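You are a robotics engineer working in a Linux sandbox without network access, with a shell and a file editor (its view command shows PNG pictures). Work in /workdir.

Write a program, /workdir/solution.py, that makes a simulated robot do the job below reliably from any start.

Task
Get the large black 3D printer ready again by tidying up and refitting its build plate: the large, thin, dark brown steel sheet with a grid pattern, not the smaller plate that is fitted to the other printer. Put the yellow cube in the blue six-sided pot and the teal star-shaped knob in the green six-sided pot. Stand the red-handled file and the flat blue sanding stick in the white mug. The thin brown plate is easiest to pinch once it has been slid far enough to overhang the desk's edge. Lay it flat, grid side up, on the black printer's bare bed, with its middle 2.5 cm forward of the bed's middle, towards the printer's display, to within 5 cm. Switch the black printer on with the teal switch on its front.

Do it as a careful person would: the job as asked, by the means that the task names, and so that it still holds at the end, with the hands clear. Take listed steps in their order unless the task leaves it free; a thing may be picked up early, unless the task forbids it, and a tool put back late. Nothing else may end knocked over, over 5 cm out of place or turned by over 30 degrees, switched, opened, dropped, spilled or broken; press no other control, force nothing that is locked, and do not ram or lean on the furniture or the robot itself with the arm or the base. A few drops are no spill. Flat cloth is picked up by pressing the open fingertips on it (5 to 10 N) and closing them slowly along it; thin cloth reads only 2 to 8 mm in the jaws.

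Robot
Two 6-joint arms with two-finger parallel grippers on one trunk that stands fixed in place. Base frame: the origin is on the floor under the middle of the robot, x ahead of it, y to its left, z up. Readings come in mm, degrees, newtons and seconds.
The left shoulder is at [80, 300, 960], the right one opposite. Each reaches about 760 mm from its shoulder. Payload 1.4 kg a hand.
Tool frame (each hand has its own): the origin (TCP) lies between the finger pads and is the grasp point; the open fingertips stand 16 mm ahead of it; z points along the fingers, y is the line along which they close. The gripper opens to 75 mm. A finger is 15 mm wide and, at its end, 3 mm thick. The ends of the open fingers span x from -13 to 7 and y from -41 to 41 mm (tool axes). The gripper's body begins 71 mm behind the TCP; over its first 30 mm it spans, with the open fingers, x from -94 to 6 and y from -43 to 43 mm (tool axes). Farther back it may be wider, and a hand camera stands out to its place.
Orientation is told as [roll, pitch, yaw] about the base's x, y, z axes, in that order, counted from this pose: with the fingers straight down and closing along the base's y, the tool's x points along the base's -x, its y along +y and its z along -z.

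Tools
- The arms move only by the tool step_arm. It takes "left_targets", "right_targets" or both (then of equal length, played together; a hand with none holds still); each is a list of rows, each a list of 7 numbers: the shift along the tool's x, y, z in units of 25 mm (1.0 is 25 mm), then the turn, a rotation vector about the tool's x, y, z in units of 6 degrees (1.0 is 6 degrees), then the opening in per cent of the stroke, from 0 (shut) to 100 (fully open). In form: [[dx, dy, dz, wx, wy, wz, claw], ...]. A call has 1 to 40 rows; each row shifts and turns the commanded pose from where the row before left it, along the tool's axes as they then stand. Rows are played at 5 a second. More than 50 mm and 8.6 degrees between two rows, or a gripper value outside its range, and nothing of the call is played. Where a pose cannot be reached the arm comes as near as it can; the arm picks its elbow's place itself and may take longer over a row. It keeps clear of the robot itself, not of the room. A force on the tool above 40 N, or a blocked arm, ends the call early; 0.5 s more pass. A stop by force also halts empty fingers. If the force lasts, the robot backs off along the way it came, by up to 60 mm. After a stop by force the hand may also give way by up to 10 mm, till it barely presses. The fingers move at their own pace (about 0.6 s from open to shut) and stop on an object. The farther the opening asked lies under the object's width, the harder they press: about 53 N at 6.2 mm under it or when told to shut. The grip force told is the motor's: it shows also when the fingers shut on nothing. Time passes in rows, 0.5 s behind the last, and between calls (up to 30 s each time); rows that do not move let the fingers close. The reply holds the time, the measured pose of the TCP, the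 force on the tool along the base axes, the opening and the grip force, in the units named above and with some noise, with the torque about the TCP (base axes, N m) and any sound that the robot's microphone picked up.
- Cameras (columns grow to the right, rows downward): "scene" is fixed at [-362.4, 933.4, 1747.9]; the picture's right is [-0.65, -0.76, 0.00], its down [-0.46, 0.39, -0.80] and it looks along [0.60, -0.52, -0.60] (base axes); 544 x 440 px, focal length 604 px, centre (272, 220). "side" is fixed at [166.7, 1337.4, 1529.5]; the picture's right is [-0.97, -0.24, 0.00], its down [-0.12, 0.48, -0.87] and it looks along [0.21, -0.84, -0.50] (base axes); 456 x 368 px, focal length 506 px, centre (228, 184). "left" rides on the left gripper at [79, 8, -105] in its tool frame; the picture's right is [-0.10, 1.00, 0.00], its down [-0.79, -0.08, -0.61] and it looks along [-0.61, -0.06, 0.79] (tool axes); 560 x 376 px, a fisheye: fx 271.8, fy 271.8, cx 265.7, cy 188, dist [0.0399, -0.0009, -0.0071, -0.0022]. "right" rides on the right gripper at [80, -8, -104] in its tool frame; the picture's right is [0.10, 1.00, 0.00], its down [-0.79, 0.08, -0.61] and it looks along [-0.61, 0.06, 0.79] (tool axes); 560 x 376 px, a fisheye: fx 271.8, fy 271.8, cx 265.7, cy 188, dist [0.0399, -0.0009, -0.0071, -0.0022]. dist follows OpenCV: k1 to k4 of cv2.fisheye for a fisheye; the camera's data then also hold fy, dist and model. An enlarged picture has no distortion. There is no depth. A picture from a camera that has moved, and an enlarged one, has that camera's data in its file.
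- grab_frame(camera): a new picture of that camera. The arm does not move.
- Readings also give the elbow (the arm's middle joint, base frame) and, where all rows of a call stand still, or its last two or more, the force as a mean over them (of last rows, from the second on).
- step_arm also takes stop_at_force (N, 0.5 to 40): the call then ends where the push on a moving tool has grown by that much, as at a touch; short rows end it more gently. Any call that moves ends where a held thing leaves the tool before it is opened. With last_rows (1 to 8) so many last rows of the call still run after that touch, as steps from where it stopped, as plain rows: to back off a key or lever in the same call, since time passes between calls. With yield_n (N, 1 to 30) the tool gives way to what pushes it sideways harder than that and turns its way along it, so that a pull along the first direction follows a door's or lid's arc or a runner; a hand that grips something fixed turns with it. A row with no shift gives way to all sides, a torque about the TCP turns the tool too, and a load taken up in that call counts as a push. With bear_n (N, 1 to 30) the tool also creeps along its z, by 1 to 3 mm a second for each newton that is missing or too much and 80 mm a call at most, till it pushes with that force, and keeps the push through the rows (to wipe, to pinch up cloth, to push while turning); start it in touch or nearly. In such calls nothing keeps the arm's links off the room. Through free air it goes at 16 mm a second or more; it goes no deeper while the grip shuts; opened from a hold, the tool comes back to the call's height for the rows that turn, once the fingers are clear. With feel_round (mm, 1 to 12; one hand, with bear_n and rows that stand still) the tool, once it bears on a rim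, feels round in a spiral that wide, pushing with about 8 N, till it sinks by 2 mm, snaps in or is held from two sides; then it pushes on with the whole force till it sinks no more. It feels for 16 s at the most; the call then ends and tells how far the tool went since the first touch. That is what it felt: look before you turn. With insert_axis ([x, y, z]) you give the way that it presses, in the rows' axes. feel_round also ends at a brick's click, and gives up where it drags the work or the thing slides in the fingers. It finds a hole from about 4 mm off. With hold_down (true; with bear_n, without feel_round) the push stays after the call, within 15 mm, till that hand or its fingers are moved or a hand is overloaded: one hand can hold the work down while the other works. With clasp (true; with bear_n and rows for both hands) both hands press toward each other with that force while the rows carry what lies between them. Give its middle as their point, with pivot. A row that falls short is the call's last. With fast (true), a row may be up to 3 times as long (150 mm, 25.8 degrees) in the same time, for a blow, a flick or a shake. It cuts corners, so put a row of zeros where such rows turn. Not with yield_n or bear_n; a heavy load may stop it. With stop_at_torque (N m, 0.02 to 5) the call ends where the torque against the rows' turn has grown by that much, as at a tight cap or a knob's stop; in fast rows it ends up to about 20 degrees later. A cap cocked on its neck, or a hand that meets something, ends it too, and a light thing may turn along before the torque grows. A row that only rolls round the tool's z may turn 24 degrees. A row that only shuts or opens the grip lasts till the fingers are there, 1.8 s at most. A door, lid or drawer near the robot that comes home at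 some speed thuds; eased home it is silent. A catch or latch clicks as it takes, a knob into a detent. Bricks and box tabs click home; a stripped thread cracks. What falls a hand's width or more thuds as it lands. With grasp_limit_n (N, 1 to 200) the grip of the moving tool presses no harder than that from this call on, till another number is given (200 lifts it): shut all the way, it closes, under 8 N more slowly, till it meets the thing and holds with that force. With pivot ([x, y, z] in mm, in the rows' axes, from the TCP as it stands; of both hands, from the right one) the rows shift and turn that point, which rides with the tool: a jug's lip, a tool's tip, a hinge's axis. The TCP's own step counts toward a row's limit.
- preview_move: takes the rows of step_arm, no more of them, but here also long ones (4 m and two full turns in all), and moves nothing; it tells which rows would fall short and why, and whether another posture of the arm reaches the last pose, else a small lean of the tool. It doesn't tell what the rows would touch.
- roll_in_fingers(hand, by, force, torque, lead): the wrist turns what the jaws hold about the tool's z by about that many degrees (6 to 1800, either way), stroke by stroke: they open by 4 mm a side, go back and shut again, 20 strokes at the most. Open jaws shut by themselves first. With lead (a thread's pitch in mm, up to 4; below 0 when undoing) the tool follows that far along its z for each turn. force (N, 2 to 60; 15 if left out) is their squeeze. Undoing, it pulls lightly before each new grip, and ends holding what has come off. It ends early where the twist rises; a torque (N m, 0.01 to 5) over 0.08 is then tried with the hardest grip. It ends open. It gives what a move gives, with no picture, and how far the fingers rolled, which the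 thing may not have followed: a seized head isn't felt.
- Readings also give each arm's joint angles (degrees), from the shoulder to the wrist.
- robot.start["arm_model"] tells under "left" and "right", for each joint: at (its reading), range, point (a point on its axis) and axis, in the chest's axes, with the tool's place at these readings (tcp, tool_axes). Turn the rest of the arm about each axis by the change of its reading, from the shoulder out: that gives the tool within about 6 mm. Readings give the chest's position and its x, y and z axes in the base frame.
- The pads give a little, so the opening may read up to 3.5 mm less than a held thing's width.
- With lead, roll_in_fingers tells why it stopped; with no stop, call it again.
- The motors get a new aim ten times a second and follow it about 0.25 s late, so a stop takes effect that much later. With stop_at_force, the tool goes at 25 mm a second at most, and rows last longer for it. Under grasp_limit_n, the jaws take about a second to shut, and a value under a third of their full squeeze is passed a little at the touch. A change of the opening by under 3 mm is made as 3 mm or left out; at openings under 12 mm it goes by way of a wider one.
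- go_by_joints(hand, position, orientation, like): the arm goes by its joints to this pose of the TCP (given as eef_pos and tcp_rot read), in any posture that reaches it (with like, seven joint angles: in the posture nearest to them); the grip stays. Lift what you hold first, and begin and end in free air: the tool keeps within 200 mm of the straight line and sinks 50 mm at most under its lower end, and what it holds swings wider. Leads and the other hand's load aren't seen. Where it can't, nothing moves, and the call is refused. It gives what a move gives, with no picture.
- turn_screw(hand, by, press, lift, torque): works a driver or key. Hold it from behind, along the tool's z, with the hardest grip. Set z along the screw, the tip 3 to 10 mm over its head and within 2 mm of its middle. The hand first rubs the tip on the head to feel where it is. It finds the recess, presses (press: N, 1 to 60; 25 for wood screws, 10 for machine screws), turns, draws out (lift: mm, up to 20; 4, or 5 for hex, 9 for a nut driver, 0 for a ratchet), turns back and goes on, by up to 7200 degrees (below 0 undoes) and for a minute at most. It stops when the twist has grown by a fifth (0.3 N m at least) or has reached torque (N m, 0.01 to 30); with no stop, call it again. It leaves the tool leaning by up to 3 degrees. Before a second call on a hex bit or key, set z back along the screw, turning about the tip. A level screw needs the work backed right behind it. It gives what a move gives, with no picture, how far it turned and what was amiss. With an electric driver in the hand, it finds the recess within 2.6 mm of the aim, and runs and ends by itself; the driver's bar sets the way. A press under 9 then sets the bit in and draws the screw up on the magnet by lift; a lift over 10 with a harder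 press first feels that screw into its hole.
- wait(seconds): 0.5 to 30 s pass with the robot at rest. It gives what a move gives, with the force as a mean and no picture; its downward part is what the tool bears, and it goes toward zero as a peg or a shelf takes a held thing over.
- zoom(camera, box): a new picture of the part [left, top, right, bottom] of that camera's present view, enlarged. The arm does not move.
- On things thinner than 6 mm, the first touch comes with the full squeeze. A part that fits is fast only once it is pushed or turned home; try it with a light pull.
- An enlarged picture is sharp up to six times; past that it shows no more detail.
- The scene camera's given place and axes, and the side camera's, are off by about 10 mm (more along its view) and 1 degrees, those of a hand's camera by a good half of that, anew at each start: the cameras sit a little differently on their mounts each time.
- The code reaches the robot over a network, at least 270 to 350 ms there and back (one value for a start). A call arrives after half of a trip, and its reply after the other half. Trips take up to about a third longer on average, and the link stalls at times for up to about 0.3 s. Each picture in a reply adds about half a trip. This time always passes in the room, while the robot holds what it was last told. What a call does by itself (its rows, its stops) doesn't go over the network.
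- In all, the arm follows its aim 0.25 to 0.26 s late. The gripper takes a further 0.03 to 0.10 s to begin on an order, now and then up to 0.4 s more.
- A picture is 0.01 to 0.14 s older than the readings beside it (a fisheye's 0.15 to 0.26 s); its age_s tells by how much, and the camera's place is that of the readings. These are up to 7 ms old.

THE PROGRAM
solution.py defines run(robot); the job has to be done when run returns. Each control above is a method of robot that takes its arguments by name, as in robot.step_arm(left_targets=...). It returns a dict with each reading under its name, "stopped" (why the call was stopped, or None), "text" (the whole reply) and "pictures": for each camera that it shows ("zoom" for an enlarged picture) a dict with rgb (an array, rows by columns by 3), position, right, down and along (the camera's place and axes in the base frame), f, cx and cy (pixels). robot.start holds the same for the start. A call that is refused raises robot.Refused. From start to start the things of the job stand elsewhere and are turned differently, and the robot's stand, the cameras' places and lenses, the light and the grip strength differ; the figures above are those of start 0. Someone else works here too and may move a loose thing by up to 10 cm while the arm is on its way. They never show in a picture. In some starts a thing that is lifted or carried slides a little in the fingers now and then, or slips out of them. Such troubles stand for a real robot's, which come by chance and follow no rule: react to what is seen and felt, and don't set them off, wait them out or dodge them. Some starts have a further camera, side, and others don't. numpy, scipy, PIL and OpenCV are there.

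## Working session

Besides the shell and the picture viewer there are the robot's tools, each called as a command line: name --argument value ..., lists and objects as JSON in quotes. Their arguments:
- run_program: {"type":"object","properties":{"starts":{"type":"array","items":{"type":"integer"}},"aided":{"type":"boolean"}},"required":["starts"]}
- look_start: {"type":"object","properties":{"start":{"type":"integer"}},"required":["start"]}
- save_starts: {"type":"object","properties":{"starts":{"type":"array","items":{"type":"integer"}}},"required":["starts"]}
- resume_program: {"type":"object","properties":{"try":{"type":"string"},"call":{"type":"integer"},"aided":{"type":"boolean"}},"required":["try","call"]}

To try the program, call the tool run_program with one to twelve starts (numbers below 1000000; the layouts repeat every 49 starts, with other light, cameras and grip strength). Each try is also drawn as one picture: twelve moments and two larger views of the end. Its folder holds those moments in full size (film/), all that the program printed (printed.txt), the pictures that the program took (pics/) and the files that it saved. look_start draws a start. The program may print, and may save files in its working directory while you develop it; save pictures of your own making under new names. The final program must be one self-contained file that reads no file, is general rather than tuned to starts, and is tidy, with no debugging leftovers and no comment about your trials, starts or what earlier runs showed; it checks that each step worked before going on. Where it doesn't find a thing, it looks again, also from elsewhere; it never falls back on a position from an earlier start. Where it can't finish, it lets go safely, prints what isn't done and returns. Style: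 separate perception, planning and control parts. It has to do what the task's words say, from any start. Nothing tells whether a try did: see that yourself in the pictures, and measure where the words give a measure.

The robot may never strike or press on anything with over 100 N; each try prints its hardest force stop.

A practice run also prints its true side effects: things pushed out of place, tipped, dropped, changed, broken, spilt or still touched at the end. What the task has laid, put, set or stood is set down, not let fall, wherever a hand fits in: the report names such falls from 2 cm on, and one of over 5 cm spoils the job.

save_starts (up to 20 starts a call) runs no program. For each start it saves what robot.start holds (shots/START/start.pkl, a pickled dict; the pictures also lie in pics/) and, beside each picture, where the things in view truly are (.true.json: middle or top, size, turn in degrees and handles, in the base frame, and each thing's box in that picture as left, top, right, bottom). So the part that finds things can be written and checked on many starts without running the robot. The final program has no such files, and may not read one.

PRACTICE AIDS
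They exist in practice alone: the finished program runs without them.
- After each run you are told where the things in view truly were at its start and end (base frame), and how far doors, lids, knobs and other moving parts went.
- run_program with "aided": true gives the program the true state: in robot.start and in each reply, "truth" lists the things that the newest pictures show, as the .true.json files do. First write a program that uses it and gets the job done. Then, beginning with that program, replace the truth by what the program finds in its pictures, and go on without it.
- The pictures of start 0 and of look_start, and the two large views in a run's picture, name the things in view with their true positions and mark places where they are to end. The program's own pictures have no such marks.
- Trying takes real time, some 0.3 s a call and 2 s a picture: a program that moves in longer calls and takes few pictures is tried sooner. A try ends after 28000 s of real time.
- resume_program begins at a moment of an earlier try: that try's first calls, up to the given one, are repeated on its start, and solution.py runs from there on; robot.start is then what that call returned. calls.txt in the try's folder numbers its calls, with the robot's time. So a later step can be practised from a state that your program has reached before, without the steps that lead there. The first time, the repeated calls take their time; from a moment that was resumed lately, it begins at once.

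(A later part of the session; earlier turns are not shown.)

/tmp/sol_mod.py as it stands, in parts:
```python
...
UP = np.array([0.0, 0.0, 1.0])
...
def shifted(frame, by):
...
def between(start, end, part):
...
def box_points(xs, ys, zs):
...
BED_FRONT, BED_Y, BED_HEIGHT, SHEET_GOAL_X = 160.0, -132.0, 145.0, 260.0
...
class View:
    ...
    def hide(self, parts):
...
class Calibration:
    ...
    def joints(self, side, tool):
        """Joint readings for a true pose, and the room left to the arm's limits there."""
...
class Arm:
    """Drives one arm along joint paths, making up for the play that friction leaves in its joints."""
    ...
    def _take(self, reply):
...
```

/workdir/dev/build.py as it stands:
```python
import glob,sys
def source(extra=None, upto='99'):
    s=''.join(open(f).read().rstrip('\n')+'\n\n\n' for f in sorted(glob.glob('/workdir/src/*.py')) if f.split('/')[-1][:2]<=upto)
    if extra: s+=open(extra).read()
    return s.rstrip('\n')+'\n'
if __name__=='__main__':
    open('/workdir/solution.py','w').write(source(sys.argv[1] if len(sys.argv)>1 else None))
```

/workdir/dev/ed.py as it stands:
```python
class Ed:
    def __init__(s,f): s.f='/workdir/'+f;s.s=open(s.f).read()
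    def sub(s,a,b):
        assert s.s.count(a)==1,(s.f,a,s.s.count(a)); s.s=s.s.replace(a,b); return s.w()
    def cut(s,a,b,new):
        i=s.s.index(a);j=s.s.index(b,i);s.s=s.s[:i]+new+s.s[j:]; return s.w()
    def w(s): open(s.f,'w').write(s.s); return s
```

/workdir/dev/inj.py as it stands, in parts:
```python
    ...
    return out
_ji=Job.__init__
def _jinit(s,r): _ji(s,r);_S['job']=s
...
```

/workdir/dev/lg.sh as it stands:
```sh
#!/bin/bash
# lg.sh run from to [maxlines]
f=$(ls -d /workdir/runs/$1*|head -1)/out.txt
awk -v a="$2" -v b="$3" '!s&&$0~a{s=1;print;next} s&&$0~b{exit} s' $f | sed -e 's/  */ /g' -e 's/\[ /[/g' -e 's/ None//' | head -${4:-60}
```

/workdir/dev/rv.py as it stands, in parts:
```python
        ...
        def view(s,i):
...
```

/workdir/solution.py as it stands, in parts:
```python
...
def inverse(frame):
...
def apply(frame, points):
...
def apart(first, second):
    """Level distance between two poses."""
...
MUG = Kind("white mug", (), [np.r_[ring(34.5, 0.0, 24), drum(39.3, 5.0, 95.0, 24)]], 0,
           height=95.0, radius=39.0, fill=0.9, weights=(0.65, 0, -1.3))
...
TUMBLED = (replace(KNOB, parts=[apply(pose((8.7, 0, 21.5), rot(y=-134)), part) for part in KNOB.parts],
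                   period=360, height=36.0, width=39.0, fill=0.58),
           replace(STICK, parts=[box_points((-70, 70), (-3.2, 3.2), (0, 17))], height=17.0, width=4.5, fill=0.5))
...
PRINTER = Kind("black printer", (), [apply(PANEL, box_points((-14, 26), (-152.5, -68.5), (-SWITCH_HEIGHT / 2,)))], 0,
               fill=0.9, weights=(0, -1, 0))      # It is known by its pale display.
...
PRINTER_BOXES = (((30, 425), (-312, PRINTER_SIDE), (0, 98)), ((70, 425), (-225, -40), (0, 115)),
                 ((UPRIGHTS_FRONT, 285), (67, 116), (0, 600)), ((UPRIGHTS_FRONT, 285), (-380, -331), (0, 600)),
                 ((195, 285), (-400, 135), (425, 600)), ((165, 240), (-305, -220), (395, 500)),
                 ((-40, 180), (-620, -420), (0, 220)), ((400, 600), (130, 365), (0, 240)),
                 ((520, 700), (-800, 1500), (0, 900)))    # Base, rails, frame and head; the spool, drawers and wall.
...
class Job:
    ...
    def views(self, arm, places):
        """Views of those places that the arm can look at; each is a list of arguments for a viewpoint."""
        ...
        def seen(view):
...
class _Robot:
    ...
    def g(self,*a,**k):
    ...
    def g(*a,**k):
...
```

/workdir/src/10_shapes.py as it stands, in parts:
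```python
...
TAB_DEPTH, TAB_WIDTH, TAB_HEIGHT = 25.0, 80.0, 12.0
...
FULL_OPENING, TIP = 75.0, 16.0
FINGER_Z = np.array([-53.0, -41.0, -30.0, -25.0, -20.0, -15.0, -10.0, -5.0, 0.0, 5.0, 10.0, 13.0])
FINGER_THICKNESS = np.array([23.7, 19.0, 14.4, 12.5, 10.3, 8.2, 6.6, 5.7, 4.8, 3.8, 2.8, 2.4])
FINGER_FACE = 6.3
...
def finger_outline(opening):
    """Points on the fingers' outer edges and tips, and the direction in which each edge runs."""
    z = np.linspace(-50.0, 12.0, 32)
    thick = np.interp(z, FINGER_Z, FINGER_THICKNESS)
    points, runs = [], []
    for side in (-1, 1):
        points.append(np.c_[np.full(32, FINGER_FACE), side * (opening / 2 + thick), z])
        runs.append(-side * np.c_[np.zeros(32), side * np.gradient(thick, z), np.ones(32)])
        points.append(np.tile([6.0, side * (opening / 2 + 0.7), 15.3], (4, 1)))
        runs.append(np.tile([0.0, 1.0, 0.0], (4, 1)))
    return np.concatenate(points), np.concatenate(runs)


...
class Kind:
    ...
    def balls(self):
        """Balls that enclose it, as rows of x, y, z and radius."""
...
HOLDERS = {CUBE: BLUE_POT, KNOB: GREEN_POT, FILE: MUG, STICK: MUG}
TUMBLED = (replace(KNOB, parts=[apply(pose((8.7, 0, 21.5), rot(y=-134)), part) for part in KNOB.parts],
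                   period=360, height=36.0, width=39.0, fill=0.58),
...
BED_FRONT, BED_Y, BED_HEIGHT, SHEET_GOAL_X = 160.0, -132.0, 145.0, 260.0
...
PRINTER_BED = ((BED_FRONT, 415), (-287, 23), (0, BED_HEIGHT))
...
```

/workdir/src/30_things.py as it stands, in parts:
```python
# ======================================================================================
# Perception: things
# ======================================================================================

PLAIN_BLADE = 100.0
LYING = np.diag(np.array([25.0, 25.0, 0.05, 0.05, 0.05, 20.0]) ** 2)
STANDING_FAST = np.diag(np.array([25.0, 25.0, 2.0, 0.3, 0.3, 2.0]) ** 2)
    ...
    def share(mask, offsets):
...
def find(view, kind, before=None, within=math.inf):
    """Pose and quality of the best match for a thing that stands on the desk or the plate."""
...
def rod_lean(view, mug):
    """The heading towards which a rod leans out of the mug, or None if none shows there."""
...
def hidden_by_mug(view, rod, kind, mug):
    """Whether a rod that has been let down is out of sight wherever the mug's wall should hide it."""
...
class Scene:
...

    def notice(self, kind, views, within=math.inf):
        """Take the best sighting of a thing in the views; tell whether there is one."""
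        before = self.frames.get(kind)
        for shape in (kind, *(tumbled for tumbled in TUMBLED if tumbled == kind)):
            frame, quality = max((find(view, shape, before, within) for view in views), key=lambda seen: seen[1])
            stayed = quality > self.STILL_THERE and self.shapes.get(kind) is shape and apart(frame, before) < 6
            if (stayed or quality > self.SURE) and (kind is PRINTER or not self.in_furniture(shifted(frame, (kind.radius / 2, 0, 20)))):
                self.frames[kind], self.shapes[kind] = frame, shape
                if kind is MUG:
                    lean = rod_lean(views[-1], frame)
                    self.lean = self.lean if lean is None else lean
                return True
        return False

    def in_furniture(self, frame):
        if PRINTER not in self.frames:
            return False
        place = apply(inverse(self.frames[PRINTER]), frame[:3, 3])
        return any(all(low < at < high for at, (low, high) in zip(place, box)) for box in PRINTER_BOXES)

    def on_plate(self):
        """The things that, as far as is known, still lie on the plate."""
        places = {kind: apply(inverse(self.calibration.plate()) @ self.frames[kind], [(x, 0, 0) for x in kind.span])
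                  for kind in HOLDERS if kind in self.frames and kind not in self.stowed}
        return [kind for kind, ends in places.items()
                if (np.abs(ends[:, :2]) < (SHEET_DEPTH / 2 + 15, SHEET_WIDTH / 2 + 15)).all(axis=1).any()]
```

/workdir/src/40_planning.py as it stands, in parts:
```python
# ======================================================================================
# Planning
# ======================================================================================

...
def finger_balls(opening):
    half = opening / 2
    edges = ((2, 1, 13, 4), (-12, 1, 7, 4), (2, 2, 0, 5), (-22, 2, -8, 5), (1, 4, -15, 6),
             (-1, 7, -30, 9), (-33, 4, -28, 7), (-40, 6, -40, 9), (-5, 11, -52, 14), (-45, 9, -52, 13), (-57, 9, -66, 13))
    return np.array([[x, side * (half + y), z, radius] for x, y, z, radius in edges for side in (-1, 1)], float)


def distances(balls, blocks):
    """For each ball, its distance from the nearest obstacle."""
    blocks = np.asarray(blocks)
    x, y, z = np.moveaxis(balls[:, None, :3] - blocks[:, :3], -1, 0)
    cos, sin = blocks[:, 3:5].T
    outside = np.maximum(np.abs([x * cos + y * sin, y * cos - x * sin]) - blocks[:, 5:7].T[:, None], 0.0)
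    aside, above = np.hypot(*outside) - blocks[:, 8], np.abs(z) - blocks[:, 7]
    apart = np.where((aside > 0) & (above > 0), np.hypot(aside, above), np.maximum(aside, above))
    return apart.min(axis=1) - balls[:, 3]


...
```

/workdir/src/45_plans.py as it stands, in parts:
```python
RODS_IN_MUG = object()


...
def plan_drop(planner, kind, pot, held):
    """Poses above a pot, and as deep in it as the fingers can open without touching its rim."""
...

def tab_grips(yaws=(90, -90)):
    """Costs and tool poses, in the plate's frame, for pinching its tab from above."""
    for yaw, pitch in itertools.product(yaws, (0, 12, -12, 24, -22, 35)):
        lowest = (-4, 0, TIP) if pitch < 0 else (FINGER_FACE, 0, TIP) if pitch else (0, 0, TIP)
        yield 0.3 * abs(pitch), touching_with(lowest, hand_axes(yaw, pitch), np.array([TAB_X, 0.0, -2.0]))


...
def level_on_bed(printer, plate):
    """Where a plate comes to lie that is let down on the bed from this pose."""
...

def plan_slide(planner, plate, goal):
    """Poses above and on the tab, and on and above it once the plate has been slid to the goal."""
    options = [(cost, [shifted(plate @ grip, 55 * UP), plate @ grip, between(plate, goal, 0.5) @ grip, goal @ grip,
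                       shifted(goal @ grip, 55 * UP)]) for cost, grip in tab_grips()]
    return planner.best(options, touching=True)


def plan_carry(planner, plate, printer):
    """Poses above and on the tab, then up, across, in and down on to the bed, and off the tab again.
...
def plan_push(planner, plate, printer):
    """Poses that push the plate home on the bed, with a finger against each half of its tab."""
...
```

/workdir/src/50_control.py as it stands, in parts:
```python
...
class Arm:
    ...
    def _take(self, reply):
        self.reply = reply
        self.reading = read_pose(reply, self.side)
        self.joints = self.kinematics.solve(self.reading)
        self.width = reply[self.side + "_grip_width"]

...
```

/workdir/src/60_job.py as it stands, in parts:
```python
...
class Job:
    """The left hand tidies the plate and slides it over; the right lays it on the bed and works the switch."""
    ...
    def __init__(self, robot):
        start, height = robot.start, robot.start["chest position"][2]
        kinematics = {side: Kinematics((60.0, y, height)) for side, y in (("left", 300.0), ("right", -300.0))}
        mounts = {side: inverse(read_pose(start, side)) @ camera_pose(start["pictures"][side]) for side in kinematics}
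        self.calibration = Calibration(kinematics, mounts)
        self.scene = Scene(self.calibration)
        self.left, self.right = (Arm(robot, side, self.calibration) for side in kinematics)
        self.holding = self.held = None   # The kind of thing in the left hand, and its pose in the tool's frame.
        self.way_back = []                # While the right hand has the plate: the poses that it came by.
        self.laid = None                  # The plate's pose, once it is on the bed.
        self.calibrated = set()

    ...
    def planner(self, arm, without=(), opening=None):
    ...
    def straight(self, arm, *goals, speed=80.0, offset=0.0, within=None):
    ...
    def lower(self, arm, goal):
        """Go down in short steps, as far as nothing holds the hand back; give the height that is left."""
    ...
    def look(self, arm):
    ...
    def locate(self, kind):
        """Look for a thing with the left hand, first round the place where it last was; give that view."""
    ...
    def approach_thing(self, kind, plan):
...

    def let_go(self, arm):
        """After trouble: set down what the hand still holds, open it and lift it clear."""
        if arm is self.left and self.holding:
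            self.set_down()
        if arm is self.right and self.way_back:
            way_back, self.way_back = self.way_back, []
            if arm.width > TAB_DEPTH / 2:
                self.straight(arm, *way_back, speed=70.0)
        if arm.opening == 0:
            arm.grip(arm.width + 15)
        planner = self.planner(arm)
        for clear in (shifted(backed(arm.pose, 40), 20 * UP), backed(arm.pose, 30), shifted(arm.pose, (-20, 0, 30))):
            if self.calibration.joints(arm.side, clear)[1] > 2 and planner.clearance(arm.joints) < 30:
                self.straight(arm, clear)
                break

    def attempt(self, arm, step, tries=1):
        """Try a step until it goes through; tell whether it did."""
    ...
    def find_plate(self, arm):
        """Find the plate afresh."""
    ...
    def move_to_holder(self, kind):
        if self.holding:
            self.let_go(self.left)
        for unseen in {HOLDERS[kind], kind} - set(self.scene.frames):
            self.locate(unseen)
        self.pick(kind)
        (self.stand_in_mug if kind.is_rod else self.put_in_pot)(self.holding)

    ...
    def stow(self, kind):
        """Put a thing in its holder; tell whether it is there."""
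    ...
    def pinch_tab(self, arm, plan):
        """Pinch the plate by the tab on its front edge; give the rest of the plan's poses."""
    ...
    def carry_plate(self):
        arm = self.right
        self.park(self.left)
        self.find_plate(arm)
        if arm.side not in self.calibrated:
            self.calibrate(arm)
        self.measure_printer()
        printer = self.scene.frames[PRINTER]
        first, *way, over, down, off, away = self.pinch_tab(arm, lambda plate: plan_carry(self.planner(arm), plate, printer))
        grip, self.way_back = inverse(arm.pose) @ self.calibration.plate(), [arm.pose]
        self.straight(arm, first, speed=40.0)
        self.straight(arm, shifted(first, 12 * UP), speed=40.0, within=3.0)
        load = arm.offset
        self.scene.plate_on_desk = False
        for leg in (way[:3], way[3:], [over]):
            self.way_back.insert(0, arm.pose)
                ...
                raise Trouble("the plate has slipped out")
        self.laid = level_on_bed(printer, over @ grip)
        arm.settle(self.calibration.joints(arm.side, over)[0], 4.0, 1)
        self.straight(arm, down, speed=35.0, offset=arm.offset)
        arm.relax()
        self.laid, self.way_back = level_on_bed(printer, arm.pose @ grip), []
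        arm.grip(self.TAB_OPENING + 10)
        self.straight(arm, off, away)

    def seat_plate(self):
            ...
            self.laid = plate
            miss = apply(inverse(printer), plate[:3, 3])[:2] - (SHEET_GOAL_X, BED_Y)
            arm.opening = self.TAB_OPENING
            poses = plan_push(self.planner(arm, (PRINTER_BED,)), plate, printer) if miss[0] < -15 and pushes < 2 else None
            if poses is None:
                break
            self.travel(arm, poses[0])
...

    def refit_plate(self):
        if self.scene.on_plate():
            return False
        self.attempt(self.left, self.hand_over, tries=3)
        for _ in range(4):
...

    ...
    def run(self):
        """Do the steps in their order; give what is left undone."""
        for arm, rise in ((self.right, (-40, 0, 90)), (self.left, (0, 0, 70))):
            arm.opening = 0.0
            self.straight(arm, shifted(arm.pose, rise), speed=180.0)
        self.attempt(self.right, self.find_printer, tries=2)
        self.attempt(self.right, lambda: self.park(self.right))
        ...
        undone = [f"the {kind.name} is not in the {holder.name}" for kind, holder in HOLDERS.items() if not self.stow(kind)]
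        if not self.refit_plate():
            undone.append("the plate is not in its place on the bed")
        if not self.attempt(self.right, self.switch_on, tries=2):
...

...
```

```bash
cd /workdir; ls runs | awk -F_ '{print $1}' | uniq -c | tr '\n' ';'; echo; grep -l "left the tool\|slipped" runs/0{0,1,2}*/out.txt | grep -v "^runs/02[12]" | while read f; do echo "== $f"; grep -B2 -A2 "STOP.*left the tool" $f | sed -e 's/  */ /g' | cut -c1-150 | head -8; done
```

```text
      1 004;      2 005;      1 006;      4 007;      4 008;      8 009;      2 010;      1 011;      4 012;      6 013;      6 014;      1 015;      1 016;      8 017;      1 018;      1 019;     10 020;      5 021;      2 022;
== runs/013_start12/out.txt
 64.1 #30 TRUTH test cube [414.0, 362.0, 756.0] -66.0 0 [744.0, 769.0] None
 64.1 #30 TRUTH printed plant pot-2 [416.0, 359.0, 768.0] -19.0 0 [740.0, 796.0] None
 64.1 #30 STOP stopped in row 5 (left hand): the held thing left the tool; the commanded pose is now the measured one
 64.1 #30 ! the left arm was stopped: stopped in row 5 (left hand): the held thing left the tool; the commanded pose is now the measured one
 64.1 #30 let_go left
--
 231.3 #123 st r [305 -54 791] F [-4 -6 -2] w 24.5 err [-1.5 -0.2 -0.3] 0.6
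 233.9 #124 TRUTH build plate [456.0, -54.0, 746.0] -90.0 0 [740.0, 752.0] None
== runs/014_start20/out.txt
 292.8 #149 TRUTH build plate [705.0, -227.0, 893.0] -96.0 1 [885.0, 900.0] None
 292.8 #149 TRUTH portal printer bed [790.0, -240.0, 875.0] None None None -69.3
 292.8 #149 STOP stopped in row 7 (right hand): the held thing left the tool; the commanded pose is now the measured one
 292.8 #149 ! the right arm was stopped: stopped in row 7 (right hand): the held thing left the tool; the commanded pose is now the measured one
 292.8 #149 let_go right
== runs/014_start6/out.txt
 242.7 #126 TRUTH build plate [717.0, -336.0, 893.0] -92.0 1 [885.0, 900.0] None
 242.7 #126 TRUTH portal printer bed [787.0, -340.0, 875.0] None None None -66.8
 242.7 #126 STOP stopped in row 7 (right hand): the held thing left the tool; the commanded pose is now the measured one
 242.7 #126 ! the right arm was stopped: stopped in row 7 (right hand): the held thing left the tool; the commanded pose is now the measured one
 242.7 #126 let_go right
== runs/017_start20/out.txt
 295.3 #161 st r [379 94 792] F [-5 -7 -4] w 24.6 err [-3.8 -0.9 -0.5] 0.7
 297.5 #162 TRUTH build plate [498.0, 100.0, 746.0] -88.0 0 [740.0, 752.0] None
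 297.5 #162 STOP stopped in row 7 (right hand): the held thing left the tool; the commanded pose is now the measured one
 297.5 #162 ! the right arm was stopped: stopped in row 7 (right hand): the held thing left the tool; the commanded pose is now the measured one
 297.5 #162 let_go right
== runs/020_start205/out.txt
 235.1 #120 grip (0,) r [288 65 758] F [-2 -5 4] w 24.8
 237.4 #121 TRUTH build plate [407.0, 63.0, 746.0] -90.0 0 [740.0, 752.0] None
 237.4 #121 STOP stopped in row 6 (right hand): the held thing left the tool; the commanded pose is now the measured one
 237.4 #121 ! the right arm did not get there: stopped in row 6 (right hand): the held thing left the tool; the commanded pose is now the measured one
 237.4 #121 let_go right
```

```bash
cd /workdir; dev/lg.sh 013_start12 "pick yellow" "pick teal" 40 | cut -c1-170; echo ...; grep -A12 "231.3 #123" runs/013_start12/out.txt | sed -e 's/  */ /g' | cut -c1-170; python3 dev/sm.py 017 020 | grep -v "pick.*: " | cut -c1-160
```

```text
 31.3 #17 pick yellow cube
 37.4 #18 tr l [561 117 818] F [-2 0 1] w 47.1 q [-20 59 52 47 6 -21]
 37.4 #19 look 7 plate True [524.4 32.7 0.6]
 37.4 #19 find yellow cube 1.00 [578.3 113.3 741. ] 1
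 42.8 #22 st l [570 113 763] F [12 -4 -2] w 47.1 err [-2.3 0.1 -4.9] 0.6
 44.5 #23 TRUTH test cube [587.0, 112.0, 757.0] -90.0 1 [744.0, 770.0]
 44.5 #23 grip (0,) l [569 114 764] F [2 0 0] w 24.2
 46.9 #24 st l [551 114 814] F [7 -2 -1] w 24.2 | d [8.5 -2.5 3.4] foot 794.0 err [-1.8 1.3 -5.8] 0.6
 46.9 #24 put_in_pot yellow cube
 50.2 #25 tr l [399 364 845] F [-4 -1 2] w 24.2 | d [11.4 -2.4 3.9] foot 823.0 q [11 19 113 31 -2 1]
 50.2 #26 look 8 plate True [524.2 33. 0.6]
 50.2 #26 find blue pot 0.87 [403.9 362. 739.9] 12
 53.7 #27 st l [400 361 780] F [1 1 2] w 24.2 | d [11.6 -2. 3.4] foot 758.0 err [-0.8 -0.7 -0.3] 0.4
 59.5 #28 grip (31.0,) l [400 361 779] F [-2 0 2] w 26.7 | d [6.7 -2.3 -10.8] foot 744.0
 61.7 #29 TRUTH test cube [415.0, 359.0, 820.0] -85.0 1 [808.0, 833.0]
 61.7 #29 TRUTH printed plant pot-2 [414.0, 359.0, 832.0] -19.0 1 [803.0, 860.0]
 61.7 #29 st l [400 361 844] F [0 -1 -4] w 26.7 err [-1. -0.6 -2.4] 0.7
 61.7 #29 locate blue pot
 64.1 #30 TRUTH test cube [414.0, 362.0, 756.0] -66.0 0 [744.0, 769.0]
 64.1 #30 TRUTH printed plant pot-2 [416.0, 359.0, 768.0] -19.0 0 [740.0, 796.0]
 64.1 #30 STOP stopped in row 5 (left hand): the held thing left the tool; the commanded pose is now the measured one
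 64.1 #30 ! the left arm was stopped: stopped in row 5 (left hand): the held thing left the tool; the commanded pose is now the measured one
 64.1 #30 let_go left
 65.4 #31 grip (15.0,) l [419 360 903] F [-1 0 -1] w 14.9
 65.4 #31 locate blue pot
 66.6 #32 tr l [419 359 904] F [0 0 0] w 0.0 q [10 32 81 65 -1 0]
 66.6 #33 look 9 plate True [524.3 32.8 0.6]
 66.6 #33 find blue pot 1.00 [406.6 360.9 739.9] 12
 66.6 #33 inside True
...
 231.3 #123 TRUTH build plate [428.0, -46.0, 765.0] -86.0 2 [754.0, 776.0] None
 231.3 #123 st r [305 -54 791] F [-4 -6 -2] w 24.5 err [-1.5 -0.2 -0.3] 0.6
 233.9 #124 TRUTH build plate [456.0, -54.0, 746.0] -90.0 0 [740.0, 752.0] None
 233.9 #124 STOP stopped in row 9 (right hand): the held thing left the tool; the commanded pose is now the measured one
 233.9 #124 ! the right arm was stopped: stopped in row 9 (right hand): the held thing left the tool; the commanded pose is now the measured one
 233.9 #124 let_go right
 235.2 #125 grip (15.0,) r [328 -82 934] F [0 0 0] w 14.9
 235.2 #125 carry_plate
 235.2 #125 find_plate right
 238.2 #126 tr r [ 372 -74 1006] F [-2 -1 -4] w 14.9 q [35 23 70 73 0 -2]
 238.2 #127 look 32 plate False [443.1 -44. 3.6]
 241.5 #128 tr r [ 392 -305 921] F [3 1 0] w 0.0 q [ -1 5 114 39 -1 -1]
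 241.5 #129 look 33 plate True [468.7 -50.4 0.7]
 241.5 #129 find black printer 1.00 [ 455.4 -255. 740.8] 0
017_start20 383.0
    86.2 inside False
    115.5 ! the teal knob is not to be seen
    119.7 inside False
    149.8 ! the teal knob is not to be seen
    297.5 STOP stopped in row 7 (right hand): the held thing left the tool; the commanded pose is now the measured one
    297.5 ! the right arm was stopped: stopped in row 7 (right hand): the held thing left the tool; the commanded pose i
017_start44 341.0
    75.9 inside False
    102.9 ! the teal knob is not to be seen
    106.8 inside False
    134.1 ! the teal knob is not to be seen
    170.4 slip stand_in_mug file d[-7.  1.  3.] tilt+0
    200.7 slip stand_in_mug sanding stick d[ 0.  8. -2.] tilt+8
    204.6 slip stand_in_mug sanding stick d[-0. -6. -1.] tilt-1
017_start106 260.3
    94.5 slip stand_in_mug file d[-2.  5. -5.] tilt+4
017_start109 283.5
    251.3 ! the right arm was stopped: None
017_start113 343.6
    104.2 slip stand_in_mug file d[ 52. 134.  52.] tilt+0
    108.9 slip stand_in_mug file d[-49. -66.  35.] tilt+1
    129.0 inside False
    157.7 ! the file is not to be seen
    161.7 inside False
    190.9 ! the file is not to be seen
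    212.2 slip stand_in_mug sanding stick d[-0. -8. -1.] tilt-1
    217.6 slip stand_in_mug sanding stick d[1. 6. 1.] tilt+0
017_start124 271.4
017_start129 307.1
    82.9 inside False
    111.9 ! the teal knob is not to be seen
    117.3 inside False
    146.1 ! the teal knob is not to be seen
    207.5 slip stand_in_mug sanding stick d[-1.  7. -1.] tilt+1
    237.1 ! the left hand cannot get at the plate
    267.9 ! the right arm was stopped: None
017_start146 261.6
020_start200 306.7
020_start201 280.5
    119.1 slip stand_in_mug file d[6. 3. 5.] tilt-1
    122.8 slip stand_in_mug file d[ 4. -2.  6.] tilt+0
020_start202 274.1
020_start203 310.6
    107.9 ! the fingers missed the file
    115.1 inside False
    136.2 slip stand_in_mug file d[-3.  6. -1.] tilt+0
020_start204 291.8
    165.5 slip stand_in_mug sanding stick d[-5. -6. -3.] tilt+0
    169.3 slip stand_in_mug sanding stick d[ 6. -0. -1.] tilt+1
020_start205 310.1
    237.4 STOP stopped in row 6 (right hand): the held thing left the tool; the commanded pose is now the measured one
    237.4 ! the right arm did not get there: stopped in row 6 (right hand): the held thing left the tool; the commanded 
020_start206 301.2
    166.0 slip stand_in_mug sanding stick d[-2. -7. -4.] tilt-1
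020_start207 285.4
    253.4 TEXT right hand out of reach, approached as far as the arm can: row 1 (row 1: the arm can't take that pose fro
    256.7 TEXT right hand out of reach, approached as far as the arm can: row 1 (row 1: joint 4 at its end (1 is at the 
    256.7 ! the right arm did not get there: it fell short
020_start208 316.1
020_start209 271.8
    151.3 slip stand_in_mug sanding stick d[-4.  9. -3.] tilt+0
```

```bash
cd /workdir/dev; python3 - <<'EOF'
from ed import Ed
e=Ed('src/30_things.py')
e.cut("    def notice(self","    def in_furniture",'''    def notice(self, kind, views, within=math.inf):
        """Take the best sighting of a thing in the views; tell whether there is one."""
        before, best, to_beat = self.frames.get(kind), None, 0.0
        for shape in (kind, *(tumbled for tumbled in TUMBLED if tumbled == kind)):
            frame, quality = max((find(view, shape, before, within) for view in views), key=lambda seen: seen[1])
            stayed = quality > self.STILL_THERE and self.shapes.get(kind) is shape and apart(frame, before) < 6
            if (stayed or quality > self.SURE) and quality > to_beat and not self.in_furniture(kind, frame):
                best, to_beat = (frame, shape), quality + 0.12
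            if to_beat > 0.9:
                break
        if best is None:
            return False
        self.frames[kind], self.shapes[kind] = best
        if kind is MUG:
            lean = rod_lean(views[-1], self.frames[MUG])
            self.lean = self.lean if lean is None else lean
        return True

''')
e.cut("    def in_furniture","    def on_plate",'''    def in_furniture(self, kind, frame):
        """Whether a sighting must be false, as it lies within the printer or what stands round it."""
        if kind is PRINTER or PRINTER not in self.frames:
            return False
        place = apply(inverse(self.frames[PRINTER]), frame[:3, 3] + (kind.radius / 2, 0, 20))
        return any(all(low < at < high for at, (low, high) in zip(place, box)) for box in PRINTER_BOXES)

''')
EOF
python3 build.py; awk 'length>120{print FILENAME":"FNR": "length}' ../src/*.py | wc -l;  awk 'length>120{print FILENAME":"FNR": "$0}' ../src/*.py | sed 's/..\/src\///' | cut -c1-200
python3 - <<'EOF'
import re,ast
s=open('/workdir/solution.py').read()
t=ast.parse(s)
names=set()
for n in ast.walk(t):
    if isinstance(n,(ast.FunctionDef,ast.ClassDef)): names.add(n.name)
    if isinstance(n,ast.Name) and isinstance(n.ctx,ast.Store): names.add(n.id)
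    if isinstance(n,ast.Attribute) and isinstance(n.ctx,ast.Store): names.add(n.attr)
    if isinstance(n,ast.arg): names.add(n.arg)
for n in sorted(names):
    if len(re.findall(r'\b%s\b'%n,s))<2: print('once',n)
loads={n.attr for n in ast.walk(t) if isinstance(n,ast.Attribute) and isinstance(n.ctx,ast.Load)}
print('attrs never read',{n.attr for n in ast.walk(t) if isinstance(n,ast.Attribute) and isinstance(n.ctx,ast.Store)}-loads)
for f in ast.walk(t):
    if isinstance(f,ast.FunctionDef):
        st={n.id for n in ast.walk(f) if isinstance(n,ast.Name) and isinstance(n.ctx,ast.Store)}|{a.arg for a in f.args.args}
        ld={n.id for n in ast.walk(f) if isinstance(n,ast.Name) and isinstance(n.ctx,ast.Load)}
        u=st-ld-{'_','self'}
        if u: print(f.name,u)
        top={g.name for g in t.body if isinstance(g,ast.FunctionDef)}
        if st&top: print('shadows',f.name,st&top)
EOF
```

```text
17
10_shapes.py:24:         rims = [box_points((back, FINGER_FACE), (side * half, side * (half + thick)), (z,)) for z, back, thick in slices]
10_shapes.py:32:     thick, back = np.interp(z, FINGER_Z, FINGER_THICKNESS), np.interp(z, (-53, -30, -10, 10, TIP), (-55, -39, -27, -15, -4))
30_things.py:103:     outside = share(view.wood, [*itertools.product((-48, 48), (0,), (0, 40, 80)), (0, -48, 0), (-34, -34, 0), (34, -34, 0)])
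40_planning.py:26:              (-1, 7, -30, 9), (-33, 4, -28, 7), (-40, 6, -40, 9), (-5, 11, -52, 14), (-45, 9, -52, 13), (-57, 9, -66, 13))
40_planning.py:94:         return [self.calibration.joints(self.side, between(start, end, part / parts))[0] for part in range(1, parts + 1)]
45_plans.py:123:     foot, upright = apply(held, (kind.span[1], 0, kind.height / 2)), 90 - math.degrees(math.atan2(held[2, 0], held[0, 0]))
45_plans.py:127:     for swing, tilt, (side, slant) in itertools.product((0, 15, -15, 32, -32, 50, -50), (0, -8, 8, -16, 16, 24), places):
45_plans.py:208:         options.append((abs(pitch - 38), [shifted(before, 45 * UP), before, goal @ press, after, shifted(after, 45 * UP)]))
60_job.py:70:             parts = [box_points(kind.span, (-kind.radius, kind.radius), (0, kind.height))] if kind.is_rod else kind.parts
60_job.py:117:                              lambda view: self.scene.notice(kind, [view], within=160), lambda: self.locate(kind), kind.name)
60_job.py:183:             places[:0] = [(self.calibration.plate()[:3, 3], distance, 0, turn) for distance, turn in ((370, 0), (400, 30))]
60_job.py:205:         views = [self.find_plate(self.left), *self.views(self.left, [((720, 400, 790), 420, 10), ((470, 450, 770), 400, 0)])]
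60_job.py:262:         above, inside = self.approach_thing(pot, lambda frame: plan_drop(self.planner(arm, (pot,)), kind, frame, self.held))
60_job.py:281:             if self.lower(arm, stood) < 30 and hidden_by_mug(self.look(arm), arm.pose @ self.held, kind, self.scene.frames[MUG]):
60_job.py:362:         first, *way, over, down, off, away = self.pinch_tab(arm, lambda plate: plan_carry(self.planner(arm), plate, printer))
60_job.py:396:             poses = plan_push(self.planner(arm, (PRINTER_BED,)), plate, printer) if miss[0] < -15 and pushes < 2 else None
60_job.py:447:         undone = [f"the {kind.name} is not in the {holder.name}" for kind, holder in HOLDERS.items() if not self.stow(kind)]
once __eq__
once __hash__
once __missing__
attrs never read {'reply'}
shadows distances {'apart'}
```

```bash
cd /workdir/dev; python3 - <<'EOF'
from ed import Ed
e=Ed('src/10_shapes.py')
e.sub("""        rims = [box_points((back, FINGER_FACE), (side * half, side * (half + thick)), (z,)) for z, back, thick in slices]
""","""        rims = [box_points((back, FINGER_FACE), (side * half, side * (half + thick)), (z,))
                for z, back, thick in slices]
""")
e.sub("""    thick, back = np.interp(z, FINGER_Z, FINGER_THICKNESS), np.interp(z, (-53, -30, -10, 10, TIP), (-55, -39, -27, -15, -4))
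""","""    thick = np.interp(z, FINGER_Z, FINGER_THICKNESS)
    back = np.interp(z, (-53, -30, -10, 10, TIP), (-55, -39, -27, -15, -4))
""")
e.sub("""TUMBLED = (replace(""","""
# How a thing may come to lie after a fall: the knob tipped on to its hub, the stick on its edge.
TUMBLED = (replace(""")
e=Ed('src/30_things.py')
e.sub("""    outside = share(view.wood, [*itertools.product((-48, 48), (0,), (0, 40, 80)), (0, -48, 0), (-34, -34, 0), (34, -34, 0)])
""","""    outside = share(view.wood, [*itertools.product((-48, 48), (0,), (0, 40, 80)),
                                (0, -48, 0), (-34, -34, 0), (34, -34, 0)])
""")
e=Ed('src/40_planning.py')
e.sub("""    edges = ((2, 1, 13, 4), (-12, 1, 7, 4), (2, 2, 0, 5), (-22, 2, -8, 5), (1, 4, -15, 6),
             (-1, 7, -30, 9), (-33, 4, -28, 7), (-40, 6, -40, 9), (-5, 11, -52, 14), (-45, 9, -52, 13), (-57, 9, -66, 13))
""","""    edges = ((2, 1, 13, 4), (-12, 1, 7, 4), (2, 2, 0, 5), (-22, 2, -8, 5), (1, 4, -15, 6), (-1, 7, -30, 9),
             (-33, 4, -28, 7), (-40, 6, -40, 9), (-5, 11, -52, 14), (-45, 9, -52, 13), (-57, 9, -66, 13))
""")
e.sub("""        return [self.calibration.joints(self.side, between(start, end, part / parts))[0] for part in range(1, parts + 1)]
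""","""        poses = (between(start, end, part / parts) for part in range(1, parts + 1))
        return [self.calibration.joints(self.side, tool)[0] for tool in poses]
""")
e.sub("""    apart = np.where((aside > 0) & (above > 0), np.hypot(aside, above), np.maximum(aside, above))
    return apart.min(axis=1) - balls[:, 3]""","""    room = np.where((aside > 0) & (above > 0), np.hypot(aside, above), np.maximum(aside, above))
    return room.min(axis=1) - balls[:, 3]""")
e.sub("""# Planning
""","""# Planning: reach, clearance and paths
""")
e=Ed('src/45_plans.py')
e.sub("""RODS_IN_MUG = object()
""","""# ======================================================================================
# Planning: the poses of each step
# ======================================================================================

RODS_IN_MUG = object()    # Stands for the room that rods take over the mug, where obstacles are left out.
""")
e.sub("""    foot, upright = apply(held, (kind.span[1], 0, kind.height / 2)), 90 - math.degrees(math.atan2(held[2, 0], held[0, 0]))
""","""    foot = apply(held, (kind.span[1], 0, kind.height / 2))
    upright = 90 - math.degrees(math.atan2(held[2, 0], held[0, 0]))
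    swings, tilts = (0, 15, -15, 32, -32, 50, -50), (0, -8, 8, -16, 16, 24)
""")
e.sub("itertools.product((0, 15, -15, 32, -32, 50, -50), (0, -8, 8, -16, 16, 24), places)","itertools.product(swings, tilts, places)")
e.sub("""        options.append((abs(pitch - 38), [shifted(before, 45 * UP), before, goal @ press, after, shifted(after, 45 * UP)]))
""","""        options.append((abs(pitch - 38),
                        [shifted(before, 45 * UP), before, goal @ press, after, shifted(after, 45 * UP)]))
""")
e.sub("""def tab_grips(yaws=(90, -90)):""","""def tab_grips():""")
e.sub("itertools.product(yaws, (0, 12, -12, 24, -22, 35))","itertools.product((90, -90), (0, 12, -12, 24, -22, 35))")
e.sub('''def plan_slide(''','''def bed_miss(printer, plate):
    """How far the plate's middle lies behind and to the left of its place on the bed."""
    return apply(inverse(printer), plate[:3, 3])[:2] - (SHEET_GOAL_X, BED_Y)


def plan_slide(''')
e=Ed('src/50_control.py')
e.sub("""        self.reply = reply
""","")
e=Ed('src/60_job.py')
e.sub("""            parts = [box_points(kind.span, (-kind.radius, kind.radius), (0, kind.height))] if kind.is_rod else kind.parts
            view.hide([apply(view.pose @ inverse(view.mount) @ self.held, part) for part in parts])
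""","""            body = [box_points(kind.span, (-kind.radius, kind.radius), (0, kind.height))] if kind.is_rod else kind.parts
            view.hide([apply(view.pose @ inverse(view.mount) @ self.held, part) for part in body])
""")
e.sub("""                             lambda view: self.scene.notice(kind, [view], within=160), lambda: self.locate(kind), kind.name)
""","""                             lambda view: self.scene.notice(kind, [view], within=160),
                             lambda: self.locate(kind), kind.name)
""")
e.sub("""            places[:0] = [(self.calibration.plate()[:3, 3], distance, 0, turn) for distance, turn in ((370, 0), (400, 30))]
""","""            last = self.calibration.plate()[:3, 3]
            places[:0] = [(last, 370, 0, 0), (last, 400, 0, 30)]
""")
e.sub("""        views = [self.find_plate(self.left), *self.views(self.left, [((720, 400, 790), 420, 10), ((470, 450, 770), 400, 0)])]
""","""        views = [self.find_plate(self.left)]
        views += self.views(self.left, [((720, 400, 790), 420, 10), ((470, 450, 770), 400, 0)])
""")
e.sub("""        above, inside = self.approach_thing(pot, lambda frame: plan_drop(self.planner(arm, (pot,)), kind, frame, self.held))
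""","""        above, inside = self.approach_thing(
            pot, lambda frame: plan_drop(self.planner(arm, (pot,)), kind, frame, self.held))
""")
e.sub("""            if self.lower(arm, stood) < 30 and hidden_by_mug(self.look(arm), arm.pose @ self.held, kind, self.scene.frames[MUG]):
""","""            mug = self.scene.frames[MUG]
            if self.lower(arm, stood) < 30 and hidden_by_mug(self.look(arm), arm.pose @ self.held, kind, mug):
""")
e.sub("""        first, *way, over, down, off, away = self.pinch_tab(arm, lambda plate: plan_carry(self.planner(arm), plate, printer))
        grip, self.way_back = inverse(arm.pose) @ self.calibration.plate(), [arm.pose]
""","""        first, *way, over, down, off, away = self.pinch_tab(
            arm, lambda plate: plan_carry(self.planner(arm), plate, printer))
        self.plate_held, self.way_back = inverse(arm.pose) @ self.calibration.plate(), [arm.pose]
""")
e.sub("""        self.laid = level_on_bed(printer, over @ grip)
""","")
e.sub("""        self.laid, self.way_back = level_on_bed(printer, arm.pose @ grip), []
""","""        self.laid, self.way_back = level_on_bed(printer, arm.pose @ self.plate_held), []
""")
e.sub("""        self.way_back = []                # While the right hand has the plate: the poses that it came by.
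""","""        self.plate_held = None            # The plate's pose in the right tool's frame, while that hand has it,
        self.way_back = []                # and the poses that the hand has come by with it.
""")
e.sub("""        if arm is self.right and self.way_back:
            way_back, self.way_back = self.way_back, []
            if arm.width > TAB_DEPTH / 2:
                self.straight(arm, *way_back, speed=70.0)
""","""        if arm is self.right and self.way_back:
            self.set_plate_down()
""")
e.sub('''    def let_go(self, arm):''','''    def set_plate_down(self):
        """Take the plate back the way it came, unless it rests on the bed or has slipped out."""
        arm, printer = self.right, self.scene.frames[PRINTER]
        plate, holds = arm.pose @ self.plate_held, arm.width > TAB_DEPTH / 2
        way_back, self.way_back = self.way_back, []
        if np.linalg.norm(bed_miss(printer, plate)) < 90 and (not holds or self.lowering_plate):
            self.laid = level_on_bed(printer, plate)
        elif holds:
            self.straight(arm, *way_back, speed=70.0)

    def let_go(self, arm):''')
e.sub("""            miss = apply(inverse(printer), plate[:3, 3])[:2] - (SHEET_GOAL_X, BED_Y)
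            arm.opening = self.TAB_OPENING
            poses = plan_push(self.planner(arm, (PRINTER_BED,)), plate, printer) if miss[0] < -15 and pushes < 2 else None
            if poses is None:
""","""            miss = bed_miss(printer, plate)
            arm.opening = self.TAB_OPENING
            poses = miss[0] < -15 and pushes < 2 and plan_push(self.planner(arm, (PRINTER_BED,)), plate, printer)
            if not poses:
""")
e.sub("""        undone = [f"the {kind.name} is not in the {holder.name}" for kind, holder in HOLDERS.items() if not self.stow(kind)]
""","""        undone = [f"the {kind.name} is not in the {HOLDERS[kind].name}" for kind in HOLDERS if not self.stow(kind)]
""")
EOF
grep -n "lowering_plate\|def carry_plate" -A0 ../src/60_job.py; sed -n '/def carry_plate/,/def seat_plate/p' ../src/60_job.py
```

```text
138:        if np.linalg.norm(bed_miss(printer, plate)) < 90 and (not holds or self.lowering_plate):
--
368:    def carry_plate(self):
    def carry_plate(self):
        arm = self.right
        self.park(self.left)
        self.find_plate(arm)
        if arm.side not in self.calibrated:
            self.calibrate(arm)
        self.measure_printer()
        printer = self.scene.frames[PRINTER]
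        first, *way, over, down, off, away = self.pinch_tab(
            arm, lambda plate: plan_carry(self.planner(arm), plate, printer))
        self.plate_held, self.way_back = inverse(arm.pose) @ self.calibration.plate(), [arm.pose]
        self.straight(arm, first, speed=40.0)
        self.straight(arm, shifted(first, 12 * UP), speed=40.0, within=3.0)
        load = arm.offset
        self.scene.plate_on_desk = False
        for leg in (way[:3], way[3:], [over]):
            self.way_back.insert(0, arm.pose)
            self.straight(arm, *leg, speed=110.0, offset=load)
            if arm.width < TAB_DEPTH / 2:
                raise Trouble("the plate has slipped out")
        arm.settle(self.calibration.joints(arm.side, over)[0], 4.0, 1)
        self.straight(arm, down, speed=35.0, offset=arm.offset)
        arm.relax()
        self.laid, self.way_back = level_on_bed(printer, arm.pose @ self.plate_held), []
        arm.grip(self.TAB_OPENING + 10)
        self.straight(arm, off, away)

    def seat_plate(self):
```

```bash
cd /workdir/dev; python3 - <<'EOF'
from ed import Ed
e=Ed('src/45_plans.py')
e.sub('''    """How far the plate's middle lies behind and to the left of its place on the bed."""
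    return apply(inverse(printer), plate[:3, 3])[:2] - (SHEET_GOAL_X, BED_Y)''','''    """How far the plate's middle is behind, to the left of and above its place on the bed."""
    return apply(inverse(printer), plate[:3, 3]) - (SHEET_GOAL_X, BED_Y, BED_HEIGHT)''')
e=Ed('src/60_job.py')
e.sub("""        way_back, self.way_back = self.way_back, []
        if np.linalg.norm(bed_miss(printer, plate)) < 90 and (not holds or self.lowering_plate):
""","""        miss, way_back, self.way_back = bed_miss(printer, plate), self.way_back, []
        if np.linalg.norm(miss[:2]) < 90 and (not holds or miss[2] < 14):
""")
e.sub("""        for arm, rise in ((self.right, (-40, 0, 90)), (self.left, (0, 0, 70))):
            arm.opening = 0.0
            self.straight(arm, shifted(arm.pose, rise), speed=180.0)
""","""        for arm, rise in ((self.right, (-40, 0, 90)), (self.left, (0, 0, 70))):
            arm.opening = 0.0
            self.attempt(arm, lambda: self.straight(arm, shifted(arm.pose, rise), speed=180.0))
""")
e.sub("""        if not self.refit_plate():
""","""        if self.holding:
            self.attempt(self.left, lambda: self.let_go(self.left), tries=2)
        if not self.refit_plate():
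""")
e.sub("""        if self.scene.on_plate():
            return False
""","""        \"\"\"Move the cleared plate to the bed; tell whether it lies in its place.\"\"\"
        if self.holding or self.scene.on_plate():
            return False
""")
for f in ('dbg.py','inj.py'):
    e=Ed('dev/'+f)
    e.sub("_ji=Job.__init__","_tk=Arm._take\ndef _take(s,r): s.reply=r;_tk(s,r)\nArm._take=_take\n_ji=Job.__init__")
EOF
python3 build.py; awk 'length>120{print FILENAME":"FNR": "$0}' ../src/*.py; sed -n 1,200p ../src/60_job.py | sed -n '115,175p'
```

```text
    def approach_thing(self, kind, plan):
        return self.approach(self.left, lambda: self.scene.frames[kind], plan,
                             lambda view: self.scene.notice(kind, [view], within=160),
                             lambda: self.locate(kind), kind.name)

    def set_down(self):
        """Put down what the left hand holds; if it has slipped out, note where it will have fallen."""
        arm, kind = self.left, self.holding
        if arm.width > kind.width / 2:
            back = shifted(self.scene.frames[kind] @ inverse(self.held), 2 * UP)
            above, put = (kind.is_rod and plan_laying_out(self.planner(arm), kind, self.held, self.calibration.plate())
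                          or (backed(back, 45), back))
            self.travel(arm, above)
            self.lower(arm, put)
        self.scene.frames[kind] = level(arm.pose @ self.held, PLATE_TOP)
        self.holding = None

    def set_plate_down(self):
        """Take the plate back the way it came, unless it rests on the bed or has slipped out."""
        arm, printer = self.right, self.scene.frames[PRINTER]
        plate, holds = arm.pose @ self.plate_held, arm.width > TAB_DEPTH / 2
        miss, way_back, self.way_back = bed_miss(printer, plate), self.way_back, []
        if np.linalg.norm(miss[:2]) < 90 and (not holds or miss[2] < 14):
            self.laid = level_on_bed(printer, plate)
        elif holds:
            self.straight(arm, *way_back, speed=70.0)

    def let_go(self, arm):
        """After trouble: set down what the hand still holds, open it and lift it clear."""
        if arm is self.left and self.holding:
            self.set_down()
        if arm is self.right and self.way_back:
            self.set_plate_down()
        if arm.opening == 0:
            arm.grip(arm.width + 15)
        planner = self.planner(arm)
        for clear in (shifted(backed(arm.pose, 40), 20 * UP), backed(arm.pose, 30), shifted(arm.pose, (-20, 0, 30))):
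            if self.calibration.joints(arm.side, clear)[1] > 2 and planner.clearance(arm.joints) < 30:
                self.straight(arm, clear)
                break

    def attempt(self, arm, step, tries=1):
        """Try a step until it goes through; tell whether it did."""
        for _ in range(tries):
            try:
                step()
                return True
            except Trouble as trouble:
                print(f"Trouble: {trouble}.")
            try:
                self.let_go(arm)
            except Trouble as trouble:
                print(f"Trouble while letting go: {trouble}.")
        return False

    # ----- Getting to know the desk -----

    def find_printer(self):
        places = [((x, y, 790), 400, 5) for x, y in ((480, -330), (480, -220), (480, -460), (400, -330))]
        if not any(self.scene.notice(PRINTER, [view]) for view in self.views(self.right, places)):
```

```bash
cd /workdir; python3 dev/build.py dev/dbg.py; python3 -c "import solution"; rm -f out.txt
```

```text
(no output)
```

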